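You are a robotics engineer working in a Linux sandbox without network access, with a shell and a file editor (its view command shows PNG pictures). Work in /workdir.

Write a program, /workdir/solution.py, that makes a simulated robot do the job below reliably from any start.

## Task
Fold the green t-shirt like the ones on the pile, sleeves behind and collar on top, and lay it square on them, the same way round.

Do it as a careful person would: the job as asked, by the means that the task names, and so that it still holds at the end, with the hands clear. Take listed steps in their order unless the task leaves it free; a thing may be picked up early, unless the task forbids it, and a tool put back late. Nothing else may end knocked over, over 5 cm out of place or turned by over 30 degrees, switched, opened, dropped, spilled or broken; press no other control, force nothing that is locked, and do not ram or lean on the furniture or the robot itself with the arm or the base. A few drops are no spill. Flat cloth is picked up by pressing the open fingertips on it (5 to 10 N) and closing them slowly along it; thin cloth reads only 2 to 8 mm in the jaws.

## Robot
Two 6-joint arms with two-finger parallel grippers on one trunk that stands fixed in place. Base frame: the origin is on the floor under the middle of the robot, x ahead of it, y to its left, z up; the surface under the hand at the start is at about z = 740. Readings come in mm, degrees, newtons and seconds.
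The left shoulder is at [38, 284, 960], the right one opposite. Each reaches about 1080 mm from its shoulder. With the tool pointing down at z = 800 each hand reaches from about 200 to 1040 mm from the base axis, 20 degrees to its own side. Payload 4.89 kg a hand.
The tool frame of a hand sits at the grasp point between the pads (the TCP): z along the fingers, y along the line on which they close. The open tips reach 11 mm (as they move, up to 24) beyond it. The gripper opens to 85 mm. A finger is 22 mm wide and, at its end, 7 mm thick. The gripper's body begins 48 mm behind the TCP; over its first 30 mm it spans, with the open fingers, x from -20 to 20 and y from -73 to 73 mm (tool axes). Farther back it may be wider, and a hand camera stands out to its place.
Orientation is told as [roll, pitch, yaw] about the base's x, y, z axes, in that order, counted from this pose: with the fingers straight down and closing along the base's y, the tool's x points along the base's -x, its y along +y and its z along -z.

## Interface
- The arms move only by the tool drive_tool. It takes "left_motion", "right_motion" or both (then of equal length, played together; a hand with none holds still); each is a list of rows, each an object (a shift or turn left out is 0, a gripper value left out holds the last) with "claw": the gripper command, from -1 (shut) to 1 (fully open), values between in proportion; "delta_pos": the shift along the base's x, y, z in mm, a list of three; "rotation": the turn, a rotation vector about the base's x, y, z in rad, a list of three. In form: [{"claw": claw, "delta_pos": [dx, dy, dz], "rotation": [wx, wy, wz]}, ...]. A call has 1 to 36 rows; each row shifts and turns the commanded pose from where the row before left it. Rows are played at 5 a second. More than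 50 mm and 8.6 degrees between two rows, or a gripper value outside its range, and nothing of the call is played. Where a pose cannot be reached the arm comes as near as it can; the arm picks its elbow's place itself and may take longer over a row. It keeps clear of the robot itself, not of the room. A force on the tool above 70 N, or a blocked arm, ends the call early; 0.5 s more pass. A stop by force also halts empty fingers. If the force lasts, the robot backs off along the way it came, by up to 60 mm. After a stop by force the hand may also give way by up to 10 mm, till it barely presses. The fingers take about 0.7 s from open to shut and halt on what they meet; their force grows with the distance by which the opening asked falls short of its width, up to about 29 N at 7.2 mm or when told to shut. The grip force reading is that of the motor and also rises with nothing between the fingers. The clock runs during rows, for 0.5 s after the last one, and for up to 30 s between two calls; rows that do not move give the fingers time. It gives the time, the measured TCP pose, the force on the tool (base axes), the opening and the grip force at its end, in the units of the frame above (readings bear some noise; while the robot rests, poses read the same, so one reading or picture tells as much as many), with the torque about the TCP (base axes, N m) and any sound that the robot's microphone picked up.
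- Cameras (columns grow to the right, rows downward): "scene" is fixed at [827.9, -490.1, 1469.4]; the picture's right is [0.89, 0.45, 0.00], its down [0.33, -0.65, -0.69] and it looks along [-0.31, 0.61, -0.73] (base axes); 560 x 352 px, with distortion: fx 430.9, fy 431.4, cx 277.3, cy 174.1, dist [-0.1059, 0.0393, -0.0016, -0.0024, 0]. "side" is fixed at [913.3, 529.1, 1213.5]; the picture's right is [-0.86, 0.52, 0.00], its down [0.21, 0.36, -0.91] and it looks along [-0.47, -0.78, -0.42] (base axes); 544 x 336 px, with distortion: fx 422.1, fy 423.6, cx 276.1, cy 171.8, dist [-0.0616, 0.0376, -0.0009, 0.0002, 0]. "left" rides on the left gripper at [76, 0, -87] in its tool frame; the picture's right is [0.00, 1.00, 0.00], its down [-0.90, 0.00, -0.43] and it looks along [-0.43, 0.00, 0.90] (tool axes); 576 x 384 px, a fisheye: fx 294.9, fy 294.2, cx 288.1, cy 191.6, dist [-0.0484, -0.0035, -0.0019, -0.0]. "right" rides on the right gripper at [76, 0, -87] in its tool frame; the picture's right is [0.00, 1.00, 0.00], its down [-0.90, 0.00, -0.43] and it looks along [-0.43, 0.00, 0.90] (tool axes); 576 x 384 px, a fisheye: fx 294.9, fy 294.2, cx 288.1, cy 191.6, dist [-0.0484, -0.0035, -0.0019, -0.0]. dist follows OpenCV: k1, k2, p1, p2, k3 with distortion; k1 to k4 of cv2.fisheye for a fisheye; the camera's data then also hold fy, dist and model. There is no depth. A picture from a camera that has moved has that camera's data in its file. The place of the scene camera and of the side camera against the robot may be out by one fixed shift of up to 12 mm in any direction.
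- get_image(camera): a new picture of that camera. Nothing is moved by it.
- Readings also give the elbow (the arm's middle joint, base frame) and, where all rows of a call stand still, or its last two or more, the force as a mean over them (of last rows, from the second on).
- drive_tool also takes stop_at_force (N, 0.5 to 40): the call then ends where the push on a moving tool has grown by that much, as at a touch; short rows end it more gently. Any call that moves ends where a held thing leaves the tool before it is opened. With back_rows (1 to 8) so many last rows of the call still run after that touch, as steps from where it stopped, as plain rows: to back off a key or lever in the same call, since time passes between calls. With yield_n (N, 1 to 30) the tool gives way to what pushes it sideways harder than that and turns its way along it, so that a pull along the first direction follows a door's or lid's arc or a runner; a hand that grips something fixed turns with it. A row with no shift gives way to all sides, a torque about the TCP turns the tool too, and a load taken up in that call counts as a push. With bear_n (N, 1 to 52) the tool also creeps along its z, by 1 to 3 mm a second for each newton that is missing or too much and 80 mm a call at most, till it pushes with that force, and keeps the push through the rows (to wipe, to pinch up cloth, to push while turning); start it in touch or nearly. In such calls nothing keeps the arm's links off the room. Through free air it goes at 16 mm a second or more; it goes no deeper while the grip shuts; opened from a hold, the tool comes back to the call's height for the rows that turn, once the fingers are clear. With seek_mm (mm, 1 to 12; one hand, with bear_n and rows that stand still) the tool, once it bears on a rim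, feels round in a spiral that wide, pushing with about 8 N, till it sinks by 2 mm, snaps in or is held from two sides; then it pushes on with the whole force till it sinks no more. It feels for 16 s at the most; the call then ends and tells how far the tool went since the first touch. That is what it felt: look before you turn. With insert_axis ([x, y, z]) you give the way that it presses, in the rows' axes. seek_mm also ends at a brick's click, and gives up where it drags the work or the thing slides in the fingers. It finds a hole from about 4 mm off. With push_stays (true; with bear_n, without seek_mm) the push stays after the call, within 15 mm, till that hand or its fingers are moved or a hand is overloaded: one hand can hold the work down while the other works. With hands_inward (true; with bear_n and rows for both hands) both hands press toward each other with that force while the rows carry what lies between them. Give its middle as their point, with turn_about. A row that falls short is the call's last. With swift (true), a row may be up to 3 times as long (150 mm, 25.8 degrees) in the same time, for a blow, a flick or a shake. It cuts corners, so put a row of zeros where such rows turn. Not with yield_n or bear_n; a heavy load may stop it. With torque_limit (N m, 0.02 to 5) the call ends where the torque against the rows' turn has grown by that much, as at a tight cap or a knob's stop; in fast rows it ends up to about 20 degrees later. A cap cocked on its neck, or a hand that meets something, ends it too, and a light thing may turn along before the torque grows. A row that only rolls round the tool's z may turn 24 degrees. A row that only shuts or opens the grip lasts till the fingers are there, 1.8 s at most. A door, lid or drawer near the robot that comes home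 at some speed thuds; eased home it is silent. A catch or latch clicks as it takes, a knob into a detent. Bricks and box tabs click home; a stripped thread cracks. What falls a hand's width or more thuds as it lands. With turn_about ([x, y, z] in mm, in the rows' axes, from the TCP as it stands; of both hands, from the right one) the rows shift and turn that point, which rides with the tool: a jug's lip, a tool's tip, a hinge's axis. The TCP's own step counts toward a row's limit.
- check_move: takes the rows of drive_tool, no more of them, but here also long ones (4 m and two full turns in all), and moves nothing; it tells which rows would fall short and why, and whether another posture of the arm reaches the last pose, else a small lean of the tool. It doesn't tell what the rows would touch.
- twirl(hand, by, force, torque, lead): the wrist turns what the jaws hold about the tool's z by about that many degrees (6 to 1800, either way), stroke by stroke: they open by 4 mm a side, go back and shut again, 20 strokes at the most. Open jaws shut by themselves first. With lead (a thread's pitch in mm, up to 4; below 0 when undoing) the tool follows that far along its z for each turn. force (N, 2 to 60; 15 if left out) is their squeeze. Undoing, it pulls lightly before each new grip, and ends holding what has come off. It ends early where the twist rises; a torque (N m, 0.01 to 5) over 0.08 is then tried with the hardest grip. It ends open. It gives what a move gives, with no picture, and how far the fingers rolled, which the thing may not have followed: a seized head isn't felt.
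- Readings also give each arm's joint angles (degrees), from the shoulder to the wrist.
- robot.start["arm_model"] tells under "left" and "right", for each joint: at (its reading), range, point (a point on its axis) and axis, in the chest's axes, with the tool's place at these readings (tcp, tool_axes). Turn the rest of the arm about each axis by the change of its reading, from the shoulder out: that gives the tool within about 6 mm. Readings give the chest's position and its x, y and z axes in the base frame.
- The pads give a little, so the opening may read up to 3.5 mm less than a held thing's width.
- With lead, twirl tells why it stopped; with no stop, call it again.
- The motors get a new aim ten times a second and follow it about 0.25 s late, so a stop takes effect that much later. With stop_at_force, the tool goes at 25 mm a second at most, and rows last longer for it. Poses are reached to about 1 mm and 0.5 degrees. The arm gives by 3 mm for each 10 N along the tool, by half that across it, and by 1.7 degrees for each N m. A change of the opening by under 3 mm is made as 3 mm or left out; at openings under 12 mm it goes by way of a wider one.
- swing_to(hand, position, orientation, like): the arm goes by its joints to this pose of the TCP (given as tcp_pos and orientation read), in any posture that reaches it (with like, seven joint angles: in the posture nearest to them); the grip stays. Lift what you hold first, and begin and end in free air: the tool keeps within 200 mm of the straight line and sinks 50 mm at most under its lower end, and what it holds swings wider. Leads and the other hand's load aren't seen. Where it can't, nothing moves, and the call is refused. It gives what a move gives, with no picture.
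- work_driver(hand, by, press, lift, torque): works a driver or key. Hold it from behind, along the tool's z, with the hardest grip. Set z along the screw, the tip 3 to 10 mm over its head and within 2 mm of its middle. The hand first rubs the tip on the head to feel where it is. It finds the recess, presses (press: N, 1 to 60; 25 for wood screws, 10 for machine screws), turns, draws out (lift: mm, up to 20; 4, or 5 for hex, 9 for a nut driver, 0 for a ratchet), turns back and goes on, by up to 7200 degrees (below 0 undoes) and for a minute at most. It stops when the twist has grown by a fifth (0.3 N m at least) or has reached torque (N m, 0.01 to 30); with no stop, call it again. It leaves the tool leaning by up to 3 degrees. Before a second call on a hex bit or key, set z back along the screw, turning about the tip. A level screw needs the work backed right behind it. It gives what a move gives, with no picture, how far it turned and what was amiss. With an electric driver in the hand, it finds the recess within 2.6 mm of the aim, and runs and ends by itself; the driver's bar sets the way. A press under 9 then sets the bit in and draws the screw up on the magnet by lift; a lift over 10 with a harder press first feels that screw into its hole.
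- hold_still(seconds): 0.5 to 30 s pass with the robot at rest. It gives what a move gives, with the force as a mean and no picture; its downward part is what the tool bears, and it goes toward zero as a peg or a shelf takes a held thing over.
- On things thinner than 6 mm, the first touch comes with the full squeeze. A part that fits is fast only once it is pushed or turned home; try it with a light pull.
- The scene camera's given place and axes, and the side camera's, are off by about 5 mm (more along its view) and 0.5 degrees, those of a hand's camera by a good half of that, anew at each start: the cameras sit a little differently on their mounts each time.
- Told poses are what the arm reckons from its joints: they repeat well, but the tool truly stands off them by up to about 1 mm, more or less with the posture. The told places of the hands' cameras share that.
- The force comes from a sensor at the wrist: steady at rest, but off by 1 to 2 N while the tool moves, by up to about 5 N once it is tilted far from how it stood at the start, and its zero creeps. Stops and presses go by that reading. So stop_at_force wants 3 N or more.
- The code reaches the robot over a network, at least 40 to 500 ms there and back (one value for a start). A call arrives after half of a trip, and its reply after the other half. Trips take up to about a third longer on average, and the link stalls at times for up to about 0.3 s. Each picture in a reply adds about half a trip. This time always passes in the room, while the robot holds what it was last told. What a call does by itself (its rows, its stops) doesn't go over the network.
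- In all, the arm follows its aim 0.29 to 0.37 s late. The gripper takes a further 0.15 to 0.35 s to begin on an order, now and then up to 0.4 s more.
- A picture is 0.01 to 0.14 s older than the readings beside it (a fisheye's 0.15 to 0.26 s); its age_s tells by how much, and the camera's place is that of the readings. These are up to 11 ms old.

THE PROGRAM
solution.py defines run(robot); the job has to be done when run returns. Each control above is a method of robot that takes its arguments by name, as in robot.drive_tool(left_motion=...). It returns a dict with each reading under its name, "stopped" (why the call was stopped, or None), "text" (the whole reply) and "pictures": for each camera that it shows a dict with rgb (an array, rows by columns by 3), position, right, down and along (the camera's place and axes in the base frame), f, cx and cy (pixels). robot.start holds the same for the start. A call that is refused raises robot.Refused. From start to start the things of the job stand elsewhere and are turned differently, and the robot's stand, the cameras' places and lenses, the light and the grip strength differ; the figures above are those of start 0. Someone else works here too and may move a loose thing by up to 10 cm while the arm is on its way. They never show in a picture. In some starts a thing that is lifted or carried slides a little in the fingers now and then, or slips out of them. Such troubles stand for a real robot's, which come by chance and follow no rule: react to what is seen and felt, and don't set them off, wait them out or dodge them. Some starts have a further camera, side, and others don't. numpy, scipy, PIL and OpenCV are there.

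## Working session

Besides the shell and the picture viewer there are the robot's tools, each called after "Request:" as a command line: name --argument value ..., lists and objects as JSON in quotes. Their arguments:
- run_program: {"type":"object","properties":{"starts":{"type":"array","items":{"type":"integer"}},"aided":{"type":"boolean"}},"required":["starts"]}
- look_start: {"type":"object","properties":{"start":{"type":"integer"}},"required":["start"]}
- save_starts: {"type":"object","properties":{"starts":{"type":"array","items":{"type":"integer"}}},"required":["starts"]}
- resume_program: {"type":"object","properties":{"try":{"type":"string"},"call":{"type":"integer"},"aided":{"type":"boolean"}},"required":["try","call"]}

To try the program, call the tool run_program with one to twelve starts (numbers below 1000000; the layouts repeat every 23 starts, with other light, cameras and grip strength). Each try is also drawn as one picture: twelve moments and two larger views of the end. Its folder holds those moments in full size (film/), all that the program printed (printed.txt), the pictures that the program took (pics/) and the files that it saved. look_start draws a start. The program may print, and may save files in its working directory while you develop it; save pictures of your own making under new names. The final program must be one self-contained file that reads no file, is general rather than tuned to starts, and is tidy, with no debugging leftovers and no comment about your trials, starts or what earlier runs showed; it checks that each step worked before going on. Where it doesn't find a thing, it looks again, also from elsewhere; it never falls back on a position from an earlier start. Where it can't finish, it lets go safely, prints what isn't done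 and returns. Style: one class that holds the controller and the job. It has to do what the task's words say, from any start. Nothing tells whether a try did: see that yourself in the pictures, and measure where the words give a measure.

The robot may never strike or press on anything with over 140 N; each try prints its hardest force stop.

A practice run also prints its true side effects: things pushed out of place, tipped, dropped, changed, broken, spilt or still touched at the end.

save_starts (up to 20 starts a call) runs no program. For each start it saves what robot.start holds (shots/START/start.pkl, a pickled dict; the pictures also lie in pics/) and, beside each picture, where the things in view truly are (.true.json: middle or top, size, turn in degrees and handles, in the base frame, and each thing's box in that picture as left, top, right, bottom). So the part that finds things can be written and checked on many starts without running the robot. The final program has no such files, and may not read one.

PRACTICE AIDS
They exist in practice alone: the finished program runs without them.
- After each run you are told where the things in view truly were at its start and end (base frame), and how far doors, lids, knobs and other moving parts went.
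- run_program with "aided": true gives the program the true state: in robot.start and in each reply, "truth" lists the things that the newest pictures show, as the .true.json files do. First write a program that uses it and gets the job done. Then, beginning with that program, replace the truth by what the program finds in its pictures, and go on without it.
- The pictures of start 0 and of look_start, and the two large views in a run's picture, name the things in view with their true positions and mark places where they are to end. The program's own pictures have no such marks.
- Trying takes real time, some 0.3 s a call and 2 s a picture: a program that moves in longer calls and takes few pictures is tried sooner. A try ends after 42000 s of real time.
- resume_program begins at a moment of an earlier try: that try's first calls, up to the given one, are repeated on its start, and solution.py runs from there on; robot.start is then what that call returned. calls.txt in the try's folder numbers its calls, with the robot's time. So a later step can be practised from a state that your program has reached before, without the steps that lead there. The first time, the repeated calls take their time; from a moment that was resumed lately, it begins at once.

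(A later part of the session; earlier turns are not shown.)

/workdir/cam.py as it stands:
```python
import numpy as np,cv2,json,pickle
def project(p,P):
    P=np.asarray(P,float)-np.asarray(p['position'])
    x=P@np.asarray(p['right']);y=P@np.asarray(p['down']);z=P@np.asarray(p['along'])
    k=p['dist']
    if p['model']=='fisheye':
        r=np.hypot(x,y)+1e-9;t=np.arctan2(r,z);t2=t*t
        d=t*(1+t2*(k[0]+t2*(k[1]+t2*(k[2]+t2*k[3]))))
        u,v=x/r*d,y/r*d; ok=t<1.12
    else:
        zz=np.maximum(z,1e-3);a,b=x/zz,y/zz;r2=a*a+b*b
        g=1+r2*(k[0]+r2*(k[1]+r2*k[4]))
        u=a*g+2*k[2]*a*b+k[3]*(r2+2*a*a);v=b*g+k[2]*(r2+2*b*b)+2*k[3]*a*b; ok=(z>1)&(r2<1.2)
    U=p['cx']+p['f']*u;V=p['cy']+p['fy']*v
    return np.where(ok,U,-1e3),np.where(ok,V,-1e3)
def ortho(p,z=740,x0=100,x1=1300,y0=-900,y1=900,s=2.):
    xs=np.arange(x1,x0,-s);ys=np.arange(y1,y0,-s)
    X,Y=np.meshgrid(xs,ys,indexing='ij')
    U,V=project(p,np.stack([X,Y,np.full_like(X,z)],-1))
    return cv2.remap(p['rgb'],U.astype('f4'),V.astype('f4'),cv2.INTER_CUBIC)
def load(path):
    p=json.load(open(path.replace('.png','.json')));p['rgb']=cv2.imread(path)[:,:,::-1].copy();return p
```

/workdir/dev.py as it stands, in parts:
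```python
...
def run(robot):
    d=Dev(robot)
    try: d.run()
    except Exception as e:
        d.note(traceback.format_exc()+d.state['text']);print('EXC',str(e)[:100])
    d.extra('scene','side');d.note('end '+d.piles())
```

Request:
run_program --starts '[138,139,140,141,144,149,150,152,153,156,158,160]' --aided true

```text
start 138: the program ran to its end; ended at 190 s after 106 calls; force stops 0; side effects: none; picture: runs/011_start138/film.png
truly, at the start (base frame, mm): green t-shirt middle [764.0, -18.0, 766.0], its own corners (two of the hem, then the upper outer ends) [[783.0, -16.0, 741.0], [728.0, 22.0, 741.0], [693.0, 45.0, 745.0], [855.0, -56.0, 741.0]], the middle of its top edge [715.0, 86.0, 741.0], 24% lying open; folded red t-shirt middle [620.0, -420.0, 771.0], turned -83.0 degrees; folded blue t-shirt middle [632.0, -411.0, 750.0], turned -86.0 degrees
truly, at the end (base frame, mm): green t-shirt middle [619.0, -426.0, 794.0], its own corners (two of the hem, then the upper outer ends) [[689.0, -335.0, 788.0], [685.0, -524.0, 774.0], [675.0, -481.0, 789.0], [640.0, -368.0, 793.0]], the middle of its top edge [737.0, -398.0, 774.0], 31% lying open; folded red t-shirt middle [620.0, -420.0, 771.0], turned -83.0 degrees; folded blue t-shirt middle [632.0, -411.0, 750.0], turned -86.0 degrees
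truly, parts that move: white cake box lid flap turns from 90 (shut) to 0 (open) degrees: 0 at the start, 0 to 0 on the way, 0 at the end; white cake box left lid wing turns from 90 (shut) to 0 (open) degrees: 0 at the start, 0 to 0 on the way, 0 at the end; white cake box lid turns from 90 (shut) to 0 (open) degrees: 0 at the start, 0 to 0 on the way, 0 at the end; white cake box right lid wing turns from 90 (shut) to 0 (open) degrees: 0 at the start, 0 to 0 on the way, 0 at the end; white cake box left back ear turns from 90 (shut) to 0 (open) degrees: 0 at the start, 0 to 0 on the way, 0 at the end
done: the shirt lies folded on the pile

start 139: the program ran to its end; ended at 210 s after 107 calls; force stops 0; side effects: none; picture: runs/011_start139/film.png
truly, at the start (base frame, mm): green t-shirt middle [687.0, -9.0, 766.0], its own corners (two of the hem, then the upper outer ends) [[703.0, -21.0, 741.0], [686.0, 44.0, 741.0], [675.0, 85.0, 745.0], [730.0, -98.0, 741.0]], the middle of its top edge [719.0, 101.0, 741.0], 24% lying open; folded red t-shirt middle [582.0, -309.0, 771.0], turned -104.0 degrees; folded blue t-shirt middle [591.0, -309.0, 750.0], turned -107.0 degrees
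truly, at the end (base frame, mm): green t-shirt middle [579.0, -306.0, 797.0], its own corners (two of the hem, then the upper outer ends) [[647.0, -280.0, 789.0], [633.0, -391.0, 792.0], [594.0, -349.0, 795.0], [597.0, -287.0, 789.0]], the middle of its top edge [694.0, -316.0, 783.0], 28% lying open; folded red t-shirt middle [582.0, -309.0, 771.0], turned -104.0 degrees; folded blue t-shirt middle [591.0, -309.0, 750.0], turned -107.0 degrees
truly, parts that move: white cake box lid flap turns from 90 (shut) to 0 (open) degrees: 0 at the start, 0 to 0 on the way, 0 at the end
done: the shirt lies folded on the pile

start 140: the program ran to its end; ended at 294 s after 151 calls; force stops 0; side effects: none; picture: runs/011_start140/film.png
truly, at the start (base frame, mm): green t-shirt middle [771.0, -96.0, 766.0], its own corners (two of the hem, then the upper outer ends) [[790.0, -100.0, 741.0], [748.0, -48.0, 741.0], [721.0, -15.0, 745.0], [847.0, -159.0, 741.0]], the middle of its top edge [755.0, 18.0, 741.0], 24% lying open; folded red t-shirt middle [764.0, -506.0, 771.0], turned -105.0 degrees; folded blue t-shirt middle [773.0, -506.0, 750.0], turned -107.0 degrees
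truly, at the end (base frame, mm): green t-shirt middle [757.0, -497.0, 793.0], its own corners (two of the hem, then the upper outer ends) [[833.0, -421.0, 741.0], [791.0, -594.0, 785.0], [795.0, -574.0, 788.0], [832.0, -467.0, 789.0]], the middle of its top edge [869.0, -539.0, 775.0], 33% lying open
truly, parts that move: white cake box lid flap turns from 90 (shut) to 0 (open) degrees: 0 at the start, 0 to 0 on the way, 0 at the end; white cake box right lid wing turns from 90 (shut) to 0 (open) degrees: 0 at the start, 0 to 0 on the way, 0 at the end; white cake box lid turns from 90 (shut) to 0 (open) degrees: 0 at the start, 0 to 0 on the way, 0 at the end; white cake box left lid wing turns from 90 (shut) to 0 (open) degrees: 0 at the start, 0 to 0 on the way, 0 at the end; white cake box left back ear turns from 90 (shut) to 0 (open) degrees: 0 at the start, 0 to 0 on the way, 0 at the end; white cake box back wall turns from 90 (shut) to 0 (open) degrees: -0 at the start, -0 to -0 on the way, -0 at the end
not done: its size is off

start 141: the program ran to its end; ended at 196 s after 107 calls; force stops 0; side effects: none; picture: runs/011_start141/film.png
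truly, at the start (base frame, mm): green t-shirt middle [757.0, 242.0, 766.0], its own corners (two of the hem, then the upper outer ends) [[775.0, 236.0, 741.0], [740.0, 293.0, 741.0], [718.0, 329.0, 745.0], [825.0, 170.0, 741.0]], the middle of its top edge [755.0, 357.0, 741.0], 24% lying open; folded red t-shirt middle [804.0, -118.0, 771.0], turned -83.0 degrees; folded blue t-shirt middle [816.0, -109.0, 750.0], turned -86.0 degrees
truly, at the end (base frame, mm): green t-shirt middle [804.0, -121.0, 797.0], its own corners (two of the hem, then the upper outer ends) [[869.0, -13.0, 772.0], [839.0, -193.0, 793.0], [860.0, -105.0, 793.0], [864.0, -69.0, 784.0]], the middle of its top edge [927.0, -119.0, 779.0], 32% lying open; white cake box left lid wing middle [596.0, -522.0, 741.0], turned to 0.0 degrees (shut 90.0, open 0.0)
truly, parts that move: white cake box lid flap turns from 90 (shut) to 0 (open) degrees: 0 at the start, 0 to 0 on the way, 0 at the end; white cake box right lid wing turns from 90 (shut) to 0 (open) degrees: 0 at the start, 0 to 0 on the way, 0 at the end; white cake box lid turns from 90 (shut) to 0 (open) degrees: 0 at the start, 0 to 0 on the way, 0 at the end; white cake box left lid wing turns from 90 (shut) to 0 (open) degrees: 0 at the start, 0 to 0 on the way, 0 at the end; white cake box back wall turns from 90 (shut) to 0 (open) degrees: -0 at the start, -0 to -0 on the way, -0 at the end
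not done: its size is off; a corner is missing

start 144: the program ran to its end; ended at 230 s after 128 calls; force stops 0; side effects: none; picture: runs/011_start144/film.png
truly, at the start (base frame, mm): green t-shirt middle [737.0, -37.0, 766.0], its own corners (two of the hem, then the upper outer ends) [[754.0, -44.0, 741.0], [722.0, 14.0, 741.0], [701.0, 51.0, 745.0], [801.0, -112.0, 741.0]], the middle of its top edge [740.0, 78.0, 741.0], 24% lying open; folded red t-shirt middle [808.0, -502.0, 771.0], turned -64.0 degrees; folded blue t-shirt middle [815.0, -497.0, 750.0], turned -67.0 degrees
truly, at the end (base frame, mm): green t-shirt middle [802.0, -506.0, 796.0], its own corners (two of the hem, then the upper outer ends) [[806.0, -403.0, 800.0], [909.0, -545.0, 783.0], [843.0, -501.0, 791.0], [807.0, -461.0, 789.0]], the middle of its top edge [892.0, -430.0, 783.0], 31% lying open
truly, parts that move: white cake box lid flap turns from 90 (shut) to 0 (open) degrees: 0 at the start, 0 to 0 on the way, 0 at the end; white cake box right lid wing turns from 90 (shut) to 0 (open) degrees: 0 at the start, 0 to 0 on the way, 0 at the end; white cake box lid turns from 90 (shut) to 0 (open) degrees: 0 at the start, 0 to 0 on the way, 0 at the end; white cake box left lid wing turns from 90 (shut) to 0 (open) degrees: 0 at the start, 0 to 0 on the way, 0 at the end; white cake box right back ear turns from 90 (shut) to 0 (open) degrees: 0 at the start, 0 to 0 on the way, 0 at the end; white cake box back wall turns from 90 (shut) to 0 (open) degrees: -0 at the start, -0 to -0 on the way, -0 at the end
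done: the shirt lies folded on the pile

start 149: the program ran to its end; ended at 202 s after 106 calls; force stops 0; side effects: none; picture: runs/011_start149/film.png
truly, at the start (base frame, mm): green t-shirt middle [512.0, 104.0, 766.0], its own corners (two of the hem, then the upper outer ends) [[531.0, 104.0, 741.0], [478.0, 145.0, 741.0], [444.0, 170.0, 745.0], [601.0, 61.0, 741.0]], the middle of its top edge [468.0, 210.0, 741.0], 24% lying open; folded red t-shirt middle [373.0, -338.0, 771.0], turned -103.0 degrees; folded blue t-shirt middle [383.0, -339.0, 750.0], turned -106.0 degrees
truly, at the end (base frame, mm): green t-shirt middle [365.0, -336.0, 795.0], its own corners (two of the hem, then the upper outer ends) [[461.0, -275.0, 789.0], [418.0, -410.0, 789.0], [388.0, -405.0, 802.0], [423.0, -306.0, 796.0]], the middle of its top edge [478.0, -365.0, 783.0], 30% lying open; folded red t-shirt middle [373.0, -338.0, 771.0], turned -103.0 degrees; folded blue t-shirt middle [383.0, -339.0, 750.0], turned -106.0 degrees; white cake box lid flap middle [407.0, -609.0, 741.0], turned to 0.0 degrees (shut 90.0, open 0.0)
truly, parts that move: white cake box lid flap turns from 90 (shut) to 0 (open) degrees: 0 at the start, 0 to 0 on the way, 0 at the end; white cake box left lid wing turns from 90 (shut) to 0 (open) degrees: 0 at the start, 0 to 0 on the way, 0 at the end; white cake box lid turns from 90 (shut) to 0 (open) degrees: 0 at the start, 0 to 0 on the way, 0 at the end; white cake box right lid wing turns from 90 (shut) to 0 (open) degrees: 0 at the start, 0 to 0 on the way, 0 at the end
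done: the shirt lies folded on the pile

start 150: the program ran to its end; ended at 354 s after 192 calls; force stops 0; side effects: none; picture: runs/011_start150/film.png
truly, at the start (base frame, mm): green t-shirt middle [823.0, -26.0, 766.0], its own corners (two of the hem, then the upper outer ends) [[839.0, -37.0, 741.0], [820.0, 27.0, 741.0], [807.0, 67.0, 745.0], [869.0, -114.0, 741.0]], the middle of its top edge [851.0, 85.0, 741.0], 24% lying open; folded red t-shirt middle [822.0, -339.0, 771.0], turned -116.0 degrees
truly, at the end (base frame, mm): green t-shirt middle [806.0, -344.0, 787.0], its own corners (two of the hem, then the upper outer ends) [[908.0, -269.0, 779.0], [814.0, -489.0, 744.0], [880.0, -442.0, 779.0], [850.0, -335.0, 786.0]], the middle of its top edge [932.0, -355.0, 781.0], 39% lying open
truly, parts that move: white cake box lid flap turns from 90 (shut) to 0 (open) degrees: 0 at the start, 0 to 0 on the way, 0 at the end; white cake box right lid wing turns from 90 (shut) to 0 (open) degrees: 0 at the start, 0 to 0 on the way, 0 at the end; white cake box lid turns from 90 (shut) to 0 (open) degrees: 0 at the start, 0 to 0 on the way, 0 at the end; white cake box left lid wing turns from 90 (shut) to 0 (open) degrees: 0 at the start, 0 to 0 on the way, 0 at the end
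not done: its edges are off the pile's; its size is off; the pile is not back in its place

start 152: the program ran to its end; ended at 185 s after 108 calls; force stops 0; side effects: none; picture: runs/011_start152/film.png
truly, at the start (base frame, mm): green t-shirt middle [499.0, -75.0, 766.0], its own corners (two of the hem, then the upper outer ends) [[514.0, -87.0, 741.0], [497.0, -22.0, 741.0], [485.0, 19.0, 745.0], [543.0, -164.0, 741.0]], the middle of its top edge [529.0, 35.0, 741.0], 24% lying open; folded red t-shirt middle [473.0, -546.0, 771.0], turned -67.0 degrees; folded blue t-shirt middle [481.0, -539.0, 750.0], turned -69.0 degrees
truly, at the end (base frame, mm): green t-shirt middle [506.0, -534.0, 796.0], its own corners (two of the hem, then the upper outer ends) [[548.0, -467.0, 787.0], [580.0, -604.0, 781.0], [595.0, -612.0, 791.0], [517.0, -480.0, 797.0]], the middle of its top edge [591.0, -490.0, 744.0], 28% lying open; folded red t-shirt middle [473.0, -546.0, 771.0], turned -67.0 degrees; folded blue t-shirt middle [481.0, -539.0, 750.0], turned -69.0 degrees
truly, parts that move: white cake box lid flap turns from 90 (shut) to 0 (open) degrees: 0 at the start, 0 to 0 on the way, 0 at the end; white cake box lid turns from 90 (shut) to 0 (open) degrees: 0 at the start, 0 to 0 on the way, 0 at the end; white cake box left lid wing turns from 90 (shut) to 0 (open) degrees: 0 at the start, 0 to 0 on the way, 0 at the end; white cake box right lid wing turns from 90 (shut) to 0 (open) degrees: 0 at the start, 0 to 0 on the way, 0 at the end; white cake box back wall turns from 90 (shut) to 0 (open) degrees: -0 at the start, -0 to -0 on the way, -0 at the end; white cake box right back ear turns from 90 (shut) to 0 (open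) degrees: 0 at the start, 0 to 0 on the way, 0 at the end; white cake box left back ear turns from 90 (shut) to 0 (open) degrees: 0 at the start, 0 to 0 on the way, 0 at the end
not done: its edges are off the pile's; its size is off

start 153: the program ran to its end; ended at 182 s after 106 calls; force stops 0; side effects: none; picture: runs/011_start153/film.png
truly, at the start (base frame, mm): green t-shirt middle [535.0, -119.0, 766.0], its own corners (two of the hem, then the upper outer ends) [[554.0, -124.0, 741.0], [513.0, -71.0, 741.0], [487.0, -37.0, 745.0], [610.0, -184.0, 741.0]], the middle of its top edge [521.0, -5.0, 741.0], 24% lying open; folded red t-shirt middle [488.0, -490.0, 771.0], turned -117.0 degrees; folded blue t-shirt middle [497.0, -486.0, 750.0], turned -119.0 degrees
truly, at the end (base frame, mm): green t-shirt middle [481.0, -494.0, 791.0], its own corners (two of the hem, then the upper outer ends) [[568.0, -469.0, 794.0], [495.0, -622.0, 745.0], [554.0, -570.0, 787.0], [525.0, -443.0, 793.0]], the middle of its top edge [598.0, -531.0, 783.0], 33% lying open; folded red t-shirt middle [488.0, -490.0, 771.0], turned -117.0 degrees; folded blue t-shirt middle [497.0, -486.0, 750.0], turned -119.0 degrees
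truly, parts that move: white cake box lid flap turns from 90 (shut) to 0 (open) degrees: 0 at the start, 0 to 0 on the way, 0 at the end; white cake box lid turns from 90 (shut) to 0 (open) degrees: 0 at the start, 0 to 0 on the way, 0 at the end; white cake box left lid wing turns from 90 (shut) to 0 (open) degrees: 0 at the start, 0 to 0 on the way, 0 at the end; white cake box right lid wing turns from 90 (shut) to 0 (open) degrees: 0 at the start, 0 to 0 on the way, 0 at the end
not done: its edges are off the pile's; its size is off

start 156: the program ran to its end; ended at 186 s after 109 calls; force stops 0; side effects: none; picture: runs/011_start156/film.png
truly, at the start (base frame, mm): green t-shirt middle [506.0, -83.0, 766.0], its own corners (two of the hem, then the upper outer ends) [[525.0, -87.0, 741.0], [483.0, -35.0, 741.0], [457.0, -2.0, 745.0], [582.0, -146.0, 741.0]], the middle of its top edge [490.0, 31.0, 741.0], 24% lying open; folded red t-shirt middle [531.0, -366.0, 771.0], turned -87.0 degrees; folded blue t-shirt middle [542.0, -360.0, 750.0], turned -89.0 degrees
truly, at the end (base frame, mm): green t-shirt middle [515.0, -366.0, 797.0], its own corners (two of the hem, then the upper outer ends) [[573.0, -303.0, 793.0], [573.0, -402.0, 800.0], [558.0, -361.0, 799.0], [521.0, -332.0, 803.0]], the middle of its top edge [627.0, -349.0, 783.0], 27% lying open; folded red t-shirt middle [531.0, -366.0, 771.0], turned -87.0 degrees; folded blue t-shirt middle [542.0, -360.0, 750.0], turned -89.0 degrees
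truly, parts that move: white cake box lid flap turns from 90 (shut) to 0 (open) degrees: 0 at the start, 0 to 0 on the way, 0 at the end; white cake box lid turns from 90 (shut) to 0 (open) degrees: 0 at the start, 0 to 0 on the way, 0 at the end; white cake box right lid wing turns from 90 (shut) to 0 (open) degrees: 0 at the start, 0 to 0 on the way, 0 at the end; white cake box left lid wing turns from 90 (shut) to 0 (open) degrees: 0 at the start, 0 to 0 on the way, 0 at the end
done: the shirt lies folded on the pile

start 158: the program ran to its end; ended at 202 s after 107 calls; force stops 0; side effects: none; picture: runs/011_start158/film.png
truly, at the start (base frame, mm): green t-shirt middle [583.0, 400.0, 766.0], its own corners (two of the hem, then the upper outer ends) [[598.0, 388.0, 741.0], [582.0, 453.0, 741.0], [571.0, 494.0, 745.0], [626.0, 311.0, 741.0]], the middle of its top edge [615.0, 510.0, 741.0], 24% lying open; folded red t-shirt middle [590.0, 21.0, 771.0], turned -75.0 degrees; folded blue t-shirt middle [599.0, 33.0, 750.0], turned -78.0 degrees
truly, at the end (base frame, mm): green t-shirt middle [582.0, 30.0, 794.0], its own corners (two of the hem, then the upper outer ends) [[616.0, 146.0, 742.0], [642.0, -39.0, 786.0], [606.0, 29.0, 796.0], [645.0, 85.0, 783.0]], the middle of its top edge [704.0, 50.0, 780.0], 34% lying open; white cake box left lid wing middle [396.0, -422.0, 741.0], turned to 0.0 degrees (shut 90.0, open 0.0); white cake box lid middle [507.0, -425.0, 741.0], turned to 0.0 degrees (shut 90.0, open 0.0); white cake box left back ear middle [387.0, -546.0, 741.0], turned to 0.0 degrees (shut 90.0, open 0.0); white cake box back wall middle [507.0, -546.0, 741.0], turned to -0.0 degrees (shut 90.0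, open 0.0); white cake box lid flap middle [507.0, -309.0, 741.0], turned to 0.0 degrees (shut 90.0, open 0.0); white cake box right lid wing middle [618.0, -422.0, 741.0], turned to 0.0 degrees (shut 90.0, open 0.0); white cake box right back ear middle [628.0, -546.0, 741.0], turned to 0.0 degrees (shut 90.0, open 0.0)
truly, parts that move: white cake box lid flap turns from 90 (shut) to 0 (open) degrees: 0 at the start, 0 to 0 on the way, 0 at the end; white cake box lid turns from 90 (shut) to 0 (open) degrees: 0 at the start, 0 to 0 on the way, 0 at the end; white cake box left lid wing turns from 90 (shut) to 0 (open) degrees: 0 at the start, 0 to 0 on the way, 0 at the end; white cake box right lid wing turns from 90 (shut) to 0 (open) degrees: 0 at the start, 0 to 0 on the way, 0 at the end; white cake box left back ear turns from 90 (shut) to 0 (open) degrees: 0 at the start, 0 to 0 on the way, 0 at the end; white cake box back wall turns from 90 (shut) to 0 (open) degrees: -0 at the start, -0 to -0 on the way, -0 at the end; white cake box right back ear turns from 90 (shut) to 0 (open) degrees: 0 at the start, 0 to 0 on the way, 0 at the end
not done: its edges are off the pile's; its size is off; a corner is missing

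start 160: the program ran to its end; ended at 184 s after 107 calls; force stops 0; side effects: none; picture: runs/011_start160/film.png
truly, at the start (base frame, mm): green t-shirt middle [481.0, -69.0, 766.0], its own corners (two of the hem, then the upper outer ends) [[497.0, -79.0, 741.0], [476.0, -16.0, 741.0], [462.0, 24.0, 745.0], [530.0, -155.0, 741.0]], the middle of its top edge [504.0, 43.0, 741.0], 24% lying open; folded red t-shirt middle [483.0, -488.0, 771.0], turned -121.0 degrees; folded blue t-shirt middle [491.0, -485.0, 750.0], turned -124.0 degrees
truly, at the end (base frame, mm): green t-shirt middle [481.0, -488.0, 794.0], its own corners (two of the hem, then the upper outer ends) [[561.0, -483.0, 798.0], [497.0, -584.0, 785.0], [508.0, -577.0, 786.0], [535.0, -466.0, 806.0]], the middle of its top edge [592.0, -538.0, 773.0], 31% lying open; folded red t-shirt middle [483.0, -488.0, 771.0], turned -121.0 degrees; folded blue t-shirt middle [491.0, -485.0, 750.0], turned -124.0 degrees
truly, parts that move: white cake box lid flap turns from 90 (shut) to 0 (open) degrees: 0 at the start, 0 to 0 on the way, 0 at the end; white cake box lid turns from 90 (shut) to 0 (open) degrees: 0 at the start, 0 to 0 on the way, 0 at the end; white cake box right lid wing turns from 90 (shut) to 0 (open) degrees: 0 at the start, 0 to 0 on the way, 0 at the end; white cake box left lid wing turns from 90 (shut) to 0 (open) degrees: 0 at the start, 0 to 0 on the way, 0 at the end
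done: the shirt lies folded on the pile
```

```bash
cd /workdir; for s in 138 139 140 141 144 149 150 152 153 156 158 160; do echo "== $s"; grep -E "packet|final|setback|slid|tuck|spreading" runs/011_start$s/log.txt | grep -v view | cut -c1-190; done; cat view.py
```

```text
== 138
[14s w56] spreading the shirt
[48s w1115] spreading the shirt
[148s w3319] packet [592. -14. 179.] [229. 190.]
[186s w4483] final off [ 5. -7.] turn -0.9 size [222. 200.] faults [0.59 0.09 0.59 0.28 0.45 0.65 0.57 0.  ] | red [620.0, -420.0] -83.0 blue [632.0, -411.0] -86.0
== 139
[16s w67] spreading the shirt
[55s w1312] spreading the shirt
[167s w3618] packet [540.  47. 182.] [225. 180.]
[204s w4622] final off [ 5. -1.] turn 0.7 size [215. 190.] faults [0.43 0.07 0.45 0.31 0.45 0.34 0.44 0.  ] | red [582.0, -309.0] -104.0 blue [591.0, -309.0] -107.0
== 140
[17s w62] spreading the shirt
[54s w1237] spreading the shirt
[172s w3692] slid [180 140] [ 774. -513.  844.  -14.    0.   -0.] | red [618.0, -477.0] -101.0 blue [627.0, -479.0] -104.0
[182s w3733] slid [90 60] [ 605. -548.  845.   76.    0.   -0.] | red [633.0, -418.0] -102.0 blue [639.0, -426.0] -102.0
[192s w3773] packet [590.  -8. 180.] [229. 184.]
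[236s w4695] final off [3. 3.] turn 2.4 size [229. 214.] faults [0.67 0.24 1.11 0.5  0.7  0.46 0.08 0.  ] | red [633.0, -418.0] -102.0 blue [639.0, -426.0] -102.0
[254s w4780] slid [  0. 146.] [ 624. -421.  844.  -11.  -28.    6.] | red [763.0, -442.0] -99.0 blue [765.0, -451.0] -100.0
[270s w4893] slid [270.  63.] [ 772. -380.  847.   79.    6.   28.] | red [739.0, -503.0] -107.0 blue [740.0, -506.0] -108.0
[284s w4951] slid [ 0. 24.] [ 611. -484.  847.  -11.  -28.    6.] | red [754.0, -501.0] -104.0 blue [755.0, -506.0] -105.0
== 141
[14s w63] spreading the shirt
[53s w1171] spreading the shirt
[152s w3244] packet [652. 184. 187.] [225. 182.]
[190s w4271] final off [7. 1.] turn 2.4 size [232. 213.] faults [0.63 0.24 1.19 0.62 0.87 0.81 0.03 0.  ] | red [804.0, -118.0] -83.0 blue [816.0, -109.0] -86.0
== 144
[15s w66] spreading the shirt
[53s w1123] spreading the shirt
[158s w3365] slid [90 90] [ 830. -549.  845.  -63.    0.   -0.] | red [766.0, -432.0] -59.0 blue [775.0, -434.0] -61.0
[167s w3400] packet [647. -23. 184.] [229. 193.]
[207s w4465] final off [ 3. -1.] turn -1.0 size [226. 200.] faults [0.34 0.1  0.63 0.42 0.5  0.36 0.32 0.  ] | red [765.0, -432.0] -59.0 blue [775.0, -434.0] -61.0
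[222s w4542] slid [270.  83.] [ 744. -401.  843.  -59.  -14.   24.] | red [808.0, -502.0] -60.0 blue [817.0, -501.0] -61.0
== 149
[15s w57] spreading the shirt
[52s w1220] spreading the shirt
[158s w3656] packet [457.   2. 181.] [220. 189.]
[197s w4930] final off [1. 4.] turn 1.7 size [221. 200.] faults [0.47 0.17 0.61 0.36 0.65 0.64 0.08 0.  ] | red [373.0, -338.0] -103.0 blue [383.0, -339.0] -106.0
== 150
[14s w52] spreading the shirt
[52s w1205] spreading the shirt
[85s w2032] spreading the shirt
[125s w2855] spreading the shirt
[238s w4826] slid [180 100] [ 864. -364.  844.  -25.   -0.   -0.] | red [718.0, -297.0] -113.0 blue [727.0, -292.0] -116.0
[246s w4852] packet [661.  30. 174.] [224. 200.]
[281s w5326] final off [  5. -11.] turn -3.4 size [243. 240.] faults [1.52 0.34 2.19 0.51 0.66 0.8  0.14 0.  ] | red [718.0, -297.0] -113.0 blue [727.0, -292.0] -116.0
[294s w5398] setback: a move ended early (stopped in row 3 (right hand): the held thing left the tool; the commanded pose is now the measured one)
[307s w5443] slid [  0. 112.] [ 675. -285.  846.  -22.  -26.   11.] | red [811.0, -333.0] -111.0 blue [814.0, -326.0] -114.0
[320s w5493] slid [  0. 106.] [ 673. -286.  847.  -22.  -26.   11.] | red [812.0, -334.0] -111.0 blue [815.0, -326.0] -115.0
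[333s w5531] slid [  0. 106.] [ 674. -285.  846.  -23.  -26.   10.] | red [813.0, -334.0] -112.0 blue [815.0, -326.0] -115.0
[347s w5576] slid [  0. 105.] [ 674. -285.  847.  -22.  -26.   11.] | red [813.0, -334.0] -111.0 blue [816.0, -327.0] -115.0
[351s w5589] setback: the pile is not back in its place
== 152
[15s w59] spreading the shirt
[51s w1074] spreading the shirt
[144s w3316] packet [462. -19. 181.] [227. 176.]
[171s w4140] setback: a hand did not get where it was sent
[182s w4342] final off [33. -1.] turn -6.8 size [201. 194.] faults [1.79 0.68 0.92 0.46 0.54 0.33 0.54 0.  ] | red [473.0, -546.0] -67.0 blue [481.0, -539.0] -69.0
== 153
[14s w58] spreading the shirt
[47s w1064] spreading the shirt
[140s w3122] packet [460. -10. 183.] [229. 190.]
[179s w4246] final off [ 4. -9.] turn -4.1 size [239. 212.] faults [0.9  0.41 1.11 0.53 0.65 0.54 0.29 0.  ] | red [488.0, -490.0] -117.0 blue [497.0, -486.0] -119.0
== 156
[14s w56] spreading the shirt
[48s w1189] spreading the shirt
[148s w3488] packet [455. -32. 183.] [219. 187.]
[182s w4541] final off [-2. -0.] turn -2.7 size [218. 189.] faults [0.27 0.27 0.34 0.37 0.5  0.36 0.04 0.  ] | red [531.0, -366.0] -87.0 blue [542.0, -360.0] -89.0
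== 158
[14s w55] spreading the shirt
[50s w1101] setback: a move ended early (stopped in row 20 (left hand): the arm was blocked (arm near the other arm); the commanded pose is now the measured one)
[57s w1312] spreading the shirt
[161s w3447] packet [470. 322. 182.] [227. 190.]
[196s w4493] final off [ 1. 10.] turn 2.5 size [241. 213.] faults [0.99 0.25 1.16 0.52 0.88 0.73 0.02 0.  ] | red [589.0, 21.0] -75.0 blue [599.0, 33.0] -78.0
== 160
[14s w60] spreading the shirt
[49s w1091] spreading the shirt
[142s w3262] packet [470. -23. 185.] [236. 182.]
[181s w4403] final off [ 5. -4.] turn -0.1 size [231. 191.] faults [0.26 0.01 0.13 0.33 0.45 0.79 0.17 0.  ] | red [483.0, -488.0] -121.0 blue [491.0, -485.0] -124.0
import sys,json,numpy as np,cv2
# view.py out cols size half files...
out,cols,size,half=sys.argv[1],int(sys.argv[2]),int(sys.argv[3]),int(sys.argv[4]);ims=[]
for f in sys.argv[5:]:
    d=np.load(f);m=d['mask'];im=d['im'][...,::-1].copy();r,c=np.nonzero(m);cr,cc=(r.min()+r.max())/2,(c.min()+c.max())/2
    k=size/half # px per cell
    M=np.array([[-k,0,size/2+k*cc],[0,-k,size/2+k*cr]]);o=cv2.warpAffine(im,M,(size,size),flags=cv2.INTER_CUBIC)
    g=np.median(im[m],0).max();o=cv2.convertScaleAbs(o,alpha=min(2.2,165/g))
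    px=lambda p:tuple(int(v) for v in M@[(p[1]+900)/2,(p[0]-100)/2,1])
    T=json.loads(str(d['truth'])).get('green t-shirt')
    if T:
        for p,col in zip(T['own_corners']+[T['neck']],[(0,0,255),(255,0,255),(255,0,0),(255,255,0),(0,0,0)]): cv2.circle(o,px(p),3,col,1)
    for p in d['pts']: cv2.drawMarker(o,px(p),(0,255,255),0,7,1)
    cv2.putText(o,f.split('/')[-2].replace('_start','.')+' '+f.split('/')[-1][:-4],(3,12),0,.42,(255,0,0),1);ims.append(o)
while len(ims)%cols: ims.append(np.zeros_like(ims[0]))
cv2.imwrite(out,np.vstack([np.hstack(ims[i:i+cols]) for i in range(0,len(ims),cols)]),[1,90])
```

```bash
cd /workdir; python3 view.py tmp/a.png 6 300 190 $(for s in 138 139 140 141 144 149; do ls runs/011_start$s/v*packet.npz | tail -1; done) $(for s in 138 139 140 141 144 149; do ls runs/011_start$s/v*done.npz; done) $(for s in 150 152 153 156 158 160; do ls runs/011_start$s/v*packet.npz | tail -1; done) $(for s in 150 152 153 156 158 160; do ls runs/011_start$s/v*done.npz; done)
```

```text
(no output)
```

View /workdir/tmp/a.png

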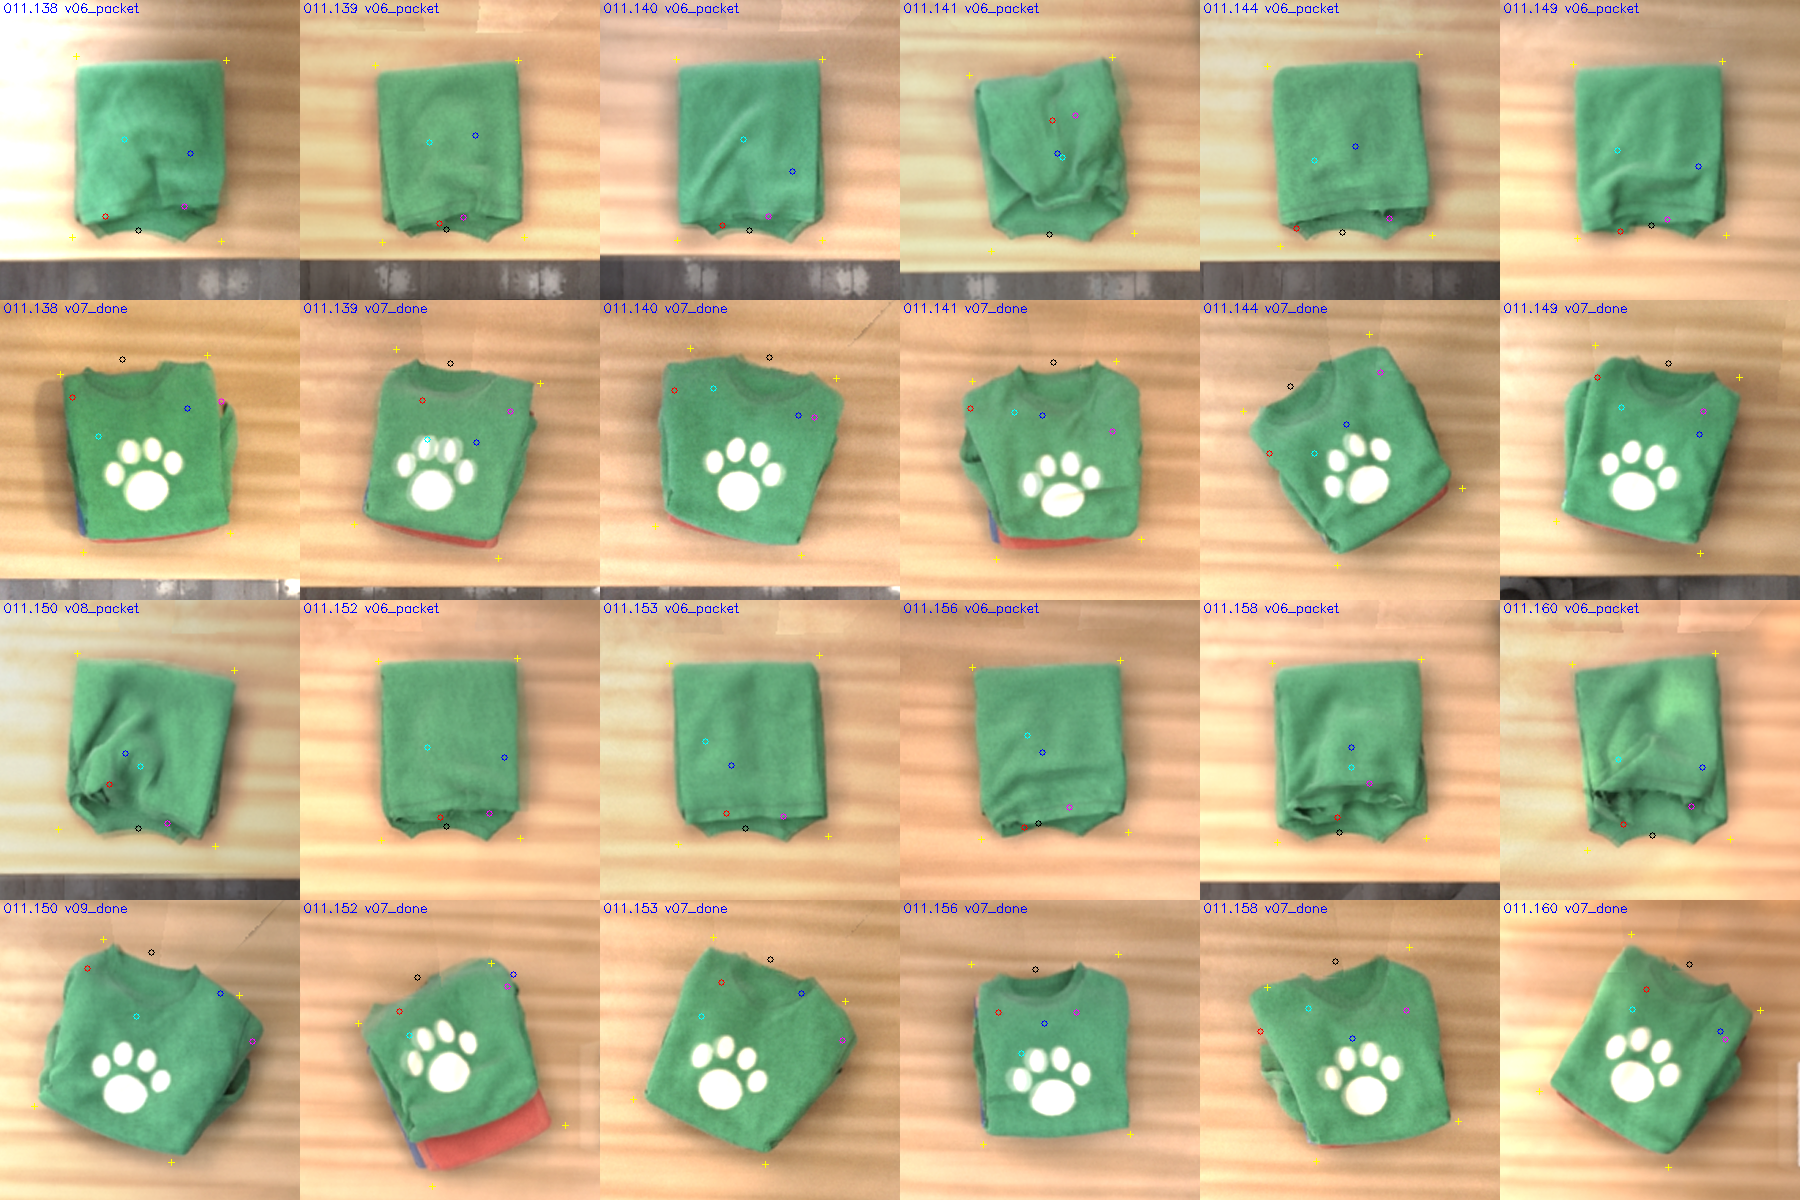

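```bash
cd /workdir; for s in 138 139 140 141 144 149 150 152 153 156 158 160; do echo "== $s $(grep -E 'pinched|let go' runs/011_start$s/log.txt | tail -4 | tr '\n' ' ')"; done; ls runs/011_start140/pics | grep -E 'scene|side' | grep png | tr '\n' ' '; cat crop.py; grep -n "def \|VAR" tmp/sol_007.py | sed -n 60,140p; tail -20 tmp/sol_007.py
```

```text
== 138 [130s w2944] pinched r 2.0 z745 l 5.2 z744 [135s w3136] let go r 2.0 l 3.2  [161s w3534] pinched l 7.5 z748 r 5.5 z747 [174s w4235] let go l 3.2 r 5.2  
== 139 [148s w3244] pinched r 5.7 z745 l 3.5 z744 [153s w3438] let go r 3.2 l 3.5  [180s w3890] pinched l 6.5 z748 r 7.6 z748 [194s w4488] let go l 5.9 r 6.8  
== 140 [145s w3240] pinched r 4.1 z744 l 4.1 z745 [150s w3432] let go r 3.0 l 3.7  [210s w4059] pinched l 8.1 z749 r 8.5 z748 [224s w4567] let go l 2.2 r 4.8  
== 141 [134s w2924] pinched l 3.9 z743 [139s w3098] let go l 3.9  [167s w3471] pinched l 6.9 z748 r 7.2 z748 [180s w4077] let go l 2.1 r 6.9  
== 144 [134s w2952] pinched r 4.0 z747 l 6.5 z749 [139s w3152] let go r 4.0 l 4.0  [183s w3633] pinched l 6.8 z749 r 7.5 z748 [196s w4273] let go l 5.2 r 4.0  
== 149 [139s w3229] pinched r 3.2 z745 l 4.1 z745 [144s w3443] let go r 2.7 l 4.1  [172s w3923] pinched l 6.0 z748 r 6.5 z748 [185s w4764] let go l 4.8 r 5.3  
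== 150 [215s w4601] pinched r 4.7 z748 l 2.3 z752 [220s w4704] let go r 4.3 l 2.3  [258s w4978] pinched l 4.7 z749 r 7.4 z750 [271s w5230] let go l 4.3 r 2.3  
== 152 [126s w2946] pinched r 5.3 z743 l 6.4 z743 [131s w3141] let go r 2.9 l 5.3  [159s w3516] pinched l 5.9 z747 r 5.3 z749 [172s w4193] let go l 5.3 r 4.8  
== 153 [123s w2776] pinched r 5.9 z744 l 6.5 z745 [128s w2960] let go r 3.1 l 3.1  [155s w3349] pinched l 6.8 z749 r 5.6 z748 [169s w4030] let go l 5.3 r 4.0  
== 156 [130s w3132] pinched r 4.0 z745 l 3.6 z745 [135s w3332] let go r 3.3 l 2.6  [159s w3746] pinched l 7.6 z748 r 8.2 z748 [171s w4370] let go l 7.6 r 7.6  
== 158 [143s w3101] pinched r 3.2 z749 l 1.6 z744 [148s w3279] let go r 2.8 l 1.6  [173s w3746] pinched l 6.9 z750 r 5.5 z745 [186s w4341] let go l 2.3 r 5.5  
== 160 [124s w2929] pinched r 4.1 z745 l 4.1 z746 [130s w3115] let go r 2.3 l 3.5  [158s w3500] pinched l 6.7 z749 r 6.4 z748 [171s w4259] let go l 4.3 r 5.5  
000_scene.png 000_side.png 094_scene.png 095_side.png 108_scene.png 114_scene.png 132_scene.png 133_side.png 135_scene.png 136_side.png 144_scene.png 145_side.png 155_scene.png 165_scene.png 175_scene.png 181_scene.png 182_side.png import sys,json,cv2,numpy as np
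from cam import *
# crop.py out cols size halfmm  file:x,y,z ...   crop round a projected base point
out,cols,size,half=sys.argv[1],int(sys.argv[2]),int(sys.argv[3]),float(sys.argv[4]);ims=[]
for a in sys.argv[5:]:
    f,p=a.split(':');p=np.array(p.split(','),float);J=json.load(open(f.replace('.png','.json')));im=cv2.imread(f)
    r=p-np.array(J['position']);x,y,z=(r@np.array(J[k]) for k in('right','down','along'));u,v=J['cx']+J['f']*x/z,J['cy']+J['f']*y/z;k=size/2/(J['f']*half/z)
    o=cv2.warpAffine(im,np.array([[k,0,size/2-k*u],[0,k,size*.375-k*v]]),(size,int(size*.75)),flags=cv2.INTER_CUBIC)
    cv2.putText(o,f.split('/')[1].replace('_start','.')+' '+f.split('/')[-1][:-4],(3,12),0,.42,(0,255,255),1);ims.append(o)
while len(ims)%cols: ims.append(np.zeros_like(ims[0]))
cv2.imwrite(out,np.vstack([np.hstack(ims[i:i+cols]) for i in range(0,len(ims),cols)]),[1,90])
603:    def before_release(self, hands):
606:    def inside(self, mask, place, depth):
617:    def tension(self):
622:    def pick_grips(self, mask, frame, shun_hem):
642:    def pair_tracks(self, stops, span):
647:    def lay_stops(self, end, line):
654:    def cross_lay(self, line):
666:    def plan_lay(self, places, owners, lays):
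686:    def spread(self, mask, places, hem, face_up, height):
702:        def tracks(stops, span):
727:    def turn_over(self, places, way, line, lean, drop, opening, height, apart=0.0):
750:    def fold_side(self, mask, frame, side):
764:    def fold_half(self, mask, frame):
782:    def lay_on_pile(self, frame, size):
795:            def before(run):
831:    def __init__(s, robot):
833:    def note(s,text,mask=None,**kw):
835:    def snap(s,hand):
839:    def extra(s,*cams):
842:    def before_release(s,hands):
845:    def dump(s,tag,mask,pts=(),h=TABLE+3,pictures=None):
852:    def job(s):
855:        v=min(VAR,key=lambda v:abs(v['pile'][0]-s.pile[0])+abs(v['pile'][1]-s.pile[1]));s.note(str(v));s.__dict__.update({k:x for k,x in v.items() if k!='pile'})
875:    def stack(s,pf):
885:def run(robot):
891:VAR=[{'pile': [764.0, -506.0]}, {'pile': [808.0, -502.0], 'ONE': True, 'APART': 8.0}, {'pile': [620.0, -420.0], 'OPEN2': 26.0, 'OPEN3': 34.0}, {'pile': [775.0, -289.0], 'APART': 0.0}, {'pile': [804.0, -118.0], 'HANG': True, 'EDGE': 180, 'FLIP': True, 'OPEN3': 34.0}, {'pile': [494.0, -376.0], 'HANG': True, 'APART': 8.0, 'OPEN2': 26.0}, {'pile': [490.0, -348.0], 'HANG': True, 'EDGE': 180, 'FLIP': True}, {'pile': [547.0, -320.0], 'LEAN2': 55.0}, {'pile': [373.0, -338.0], 'HANG': True, 'EDGE': 0, 'FLIP': True, 'INSET3': 24.0, 'OPEN3': 44.0}, {'pile': [582.0, -309.0], 'HANG': True, 'EDGE': 180, 'END2': 16.0, 'SIDE2': 16.0}, {'pile': [590.0, 20.0], 'HANG': True, 'EDGE': 0, 'FLIP': True, 'INSET3': 24.0, 'OPEN3': 44.0}, {'pile': [473.0, -546.0], 'ONE': True, 'LEAN2': 55.0, 'OPEN3': 34.0}]
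            s.note(f'fit {frame.round()} mis {s.misfits(mask,frame,folded).round()}')
        pf=s.fold_half(mask,frame)
        s.stack(pf)
    def stack(s,pf):
        pics=s.look_at_pile(s.pile[:2]);s.find_pile(pics)
        s.look(pf[:2],330,110);mask=hull_of(s.cloth(TABLE+16))
        pf,size=box_of(mask,pf[2]);s.dump('packet',mask,corners_of(pf,size),TABLE+16);s.note(f'packet {pf.round()} {size.round()}')
        s.extra('scene','side')
        s.lay_on_pile(pf,size)
        pics=s.look_at_pile(s.pile[:2]);h=s.pile_top+12;mask=hull_of(s.cloth(h,pics));s.dump('done',mask,corners_of(s.pile,s.pile_size+11),h,pics)
        f,size=box_of(mask,s.pile[2]);line=to_frame(s.pile,outline_of(mask))
        s.note(f'final off {to_frame(s.pile,f[:2]).round()} turn {f[2]-s.pile[2]:.1f} size {size.round()} extent {line.min(0).round()} {line.max(0).round()}');s.note('true pile %s'%s.truth.get('folded red t-shirt'))
        s.extra('scene','side')
def run(robot):
    d=Dev(robot)
    try: d.job()
    except Exception as e:
        d.note(traceback.format_exc()+d.state['text']);print('EXC',str(e)[:100])

VAR=[{'pile': [764.0, -506.0]}, {'pile': [808.0, -502.0], 'ONE': True, 'APART': 8.0}, {'pile': [620.0, -420.0], 'OPEN2': 26.0, 'OPEN3': 34.0}, {'pile': [775.0, -289.0], 'APART': 0.0}, {'pile': [804.0, -118.0], 'HANG': True, 'EDGE': 180, 'FLIP': True, 'OPEN3': 34.0}, {'pile': [494.0, -376.0], 'HANG': True, 'APART': 8.0, 'OPEN2': 26.0}, {'pile': [490.0, -348.0], 'HANG': True, 'EDGE': 180, 'FLIP': True}, {'pile': [547.0, -320.0], 'LEAN2': 55.0}, {'pile': [373.0, -338.0], 'HANG': True, 'EDGE': 0, 'FLIP': True, 'INSET3': 24.0, 'OPEN3': 44.0}, {'pile': [582.0, -309.0], 'HANG': True, 'EDGE': 180, 'END2': 16.0, 'SIDE2': 16.0}, {'pile': [590.0, 20.0], 'HANG': True, 'EDGE': 0, 'FLIP': True, 'INSET3':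 24.0, 'OPEN3': 44.0}, {'pile': [473.0, -546.0], 'ONE': True, 'LEAN2': 55.0, 'OPEN3': 34.0}]
```

```bash
cd /workdir; python3 - <<'E'
import json,glob,re,subprocess,numpy as np
args=[]
for s in (140,153,138,156,139,160):
    D=f'runs/011_start{s}'
    L=open(D+'/log.txt').read()
    p=[float(v) for v in re.findall(r'pile \[\s*(-?\d+)\.\s+(-?\d+)\.',L)[-1]]
    for cam in ('scene','side'):
        F=sorted(glob.glob(D+f'/pics/*_{cam}.png'))
        print(s,cam,[f[-13:-4] for f in F])
    F=sorted(glob.glob(D+'/pics/*_scene.png'))
    F=F[-7:-4] if s==140 else F[-4:-1]
    args+=[f'{f}:{p[0]+30},{p[1]},860' for f in F]
subprocess.run(['python3','crop.py','tmp/a.png','6','330','250']+args)
E
```

```text
140 scene ['000_scene', '094_scene', '108_scene', '114_scene', '132_scene', '135_scene', '144_scene', '155_scene', '165_scene', '175_scene', '181_scene']
140 side ['/000_side', '/095_side', '/133_side', '/136_side', '/145_side', '/182_side']
153 scene ['000_scene', '092_scene', '113_scene', '116_scene', '125_scene', '128_scene']
153 side ['/000_side', '/093_side', '/114_side', '/117_side', '/126_side', '/129_side']
138 scene ['000_scene', '092_scene', '113_scene', '116_scene', '125_scene', '128_scene']
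138 side ['/000_side', '/093_side', '/114_side', '/117_side', '/126_side', '/129_side']
156 scene ['000_scene', '097_scene', '118_scene', '121_scene', '130_scene', '133_scene']
156 side ['/000_side', '/098_side', '/119_side', '/122_side', '/131_side', '/134_side']
139 scene ['000_scene', '095_scene', '116_scene', '119_scene', '128_scene', '131_scene']
139 side ['/000_side', '/096_side', '/117_side', '/120_side', '/129_side', '/132_side']
160 scene ['000_scene', '093_scene', '114_scene', '117_scene', '126_scene', '129_scene']
160 side ['/000_side', '/094_side', '/115_side', '/118_side', '/127_side', '/130_side']
```

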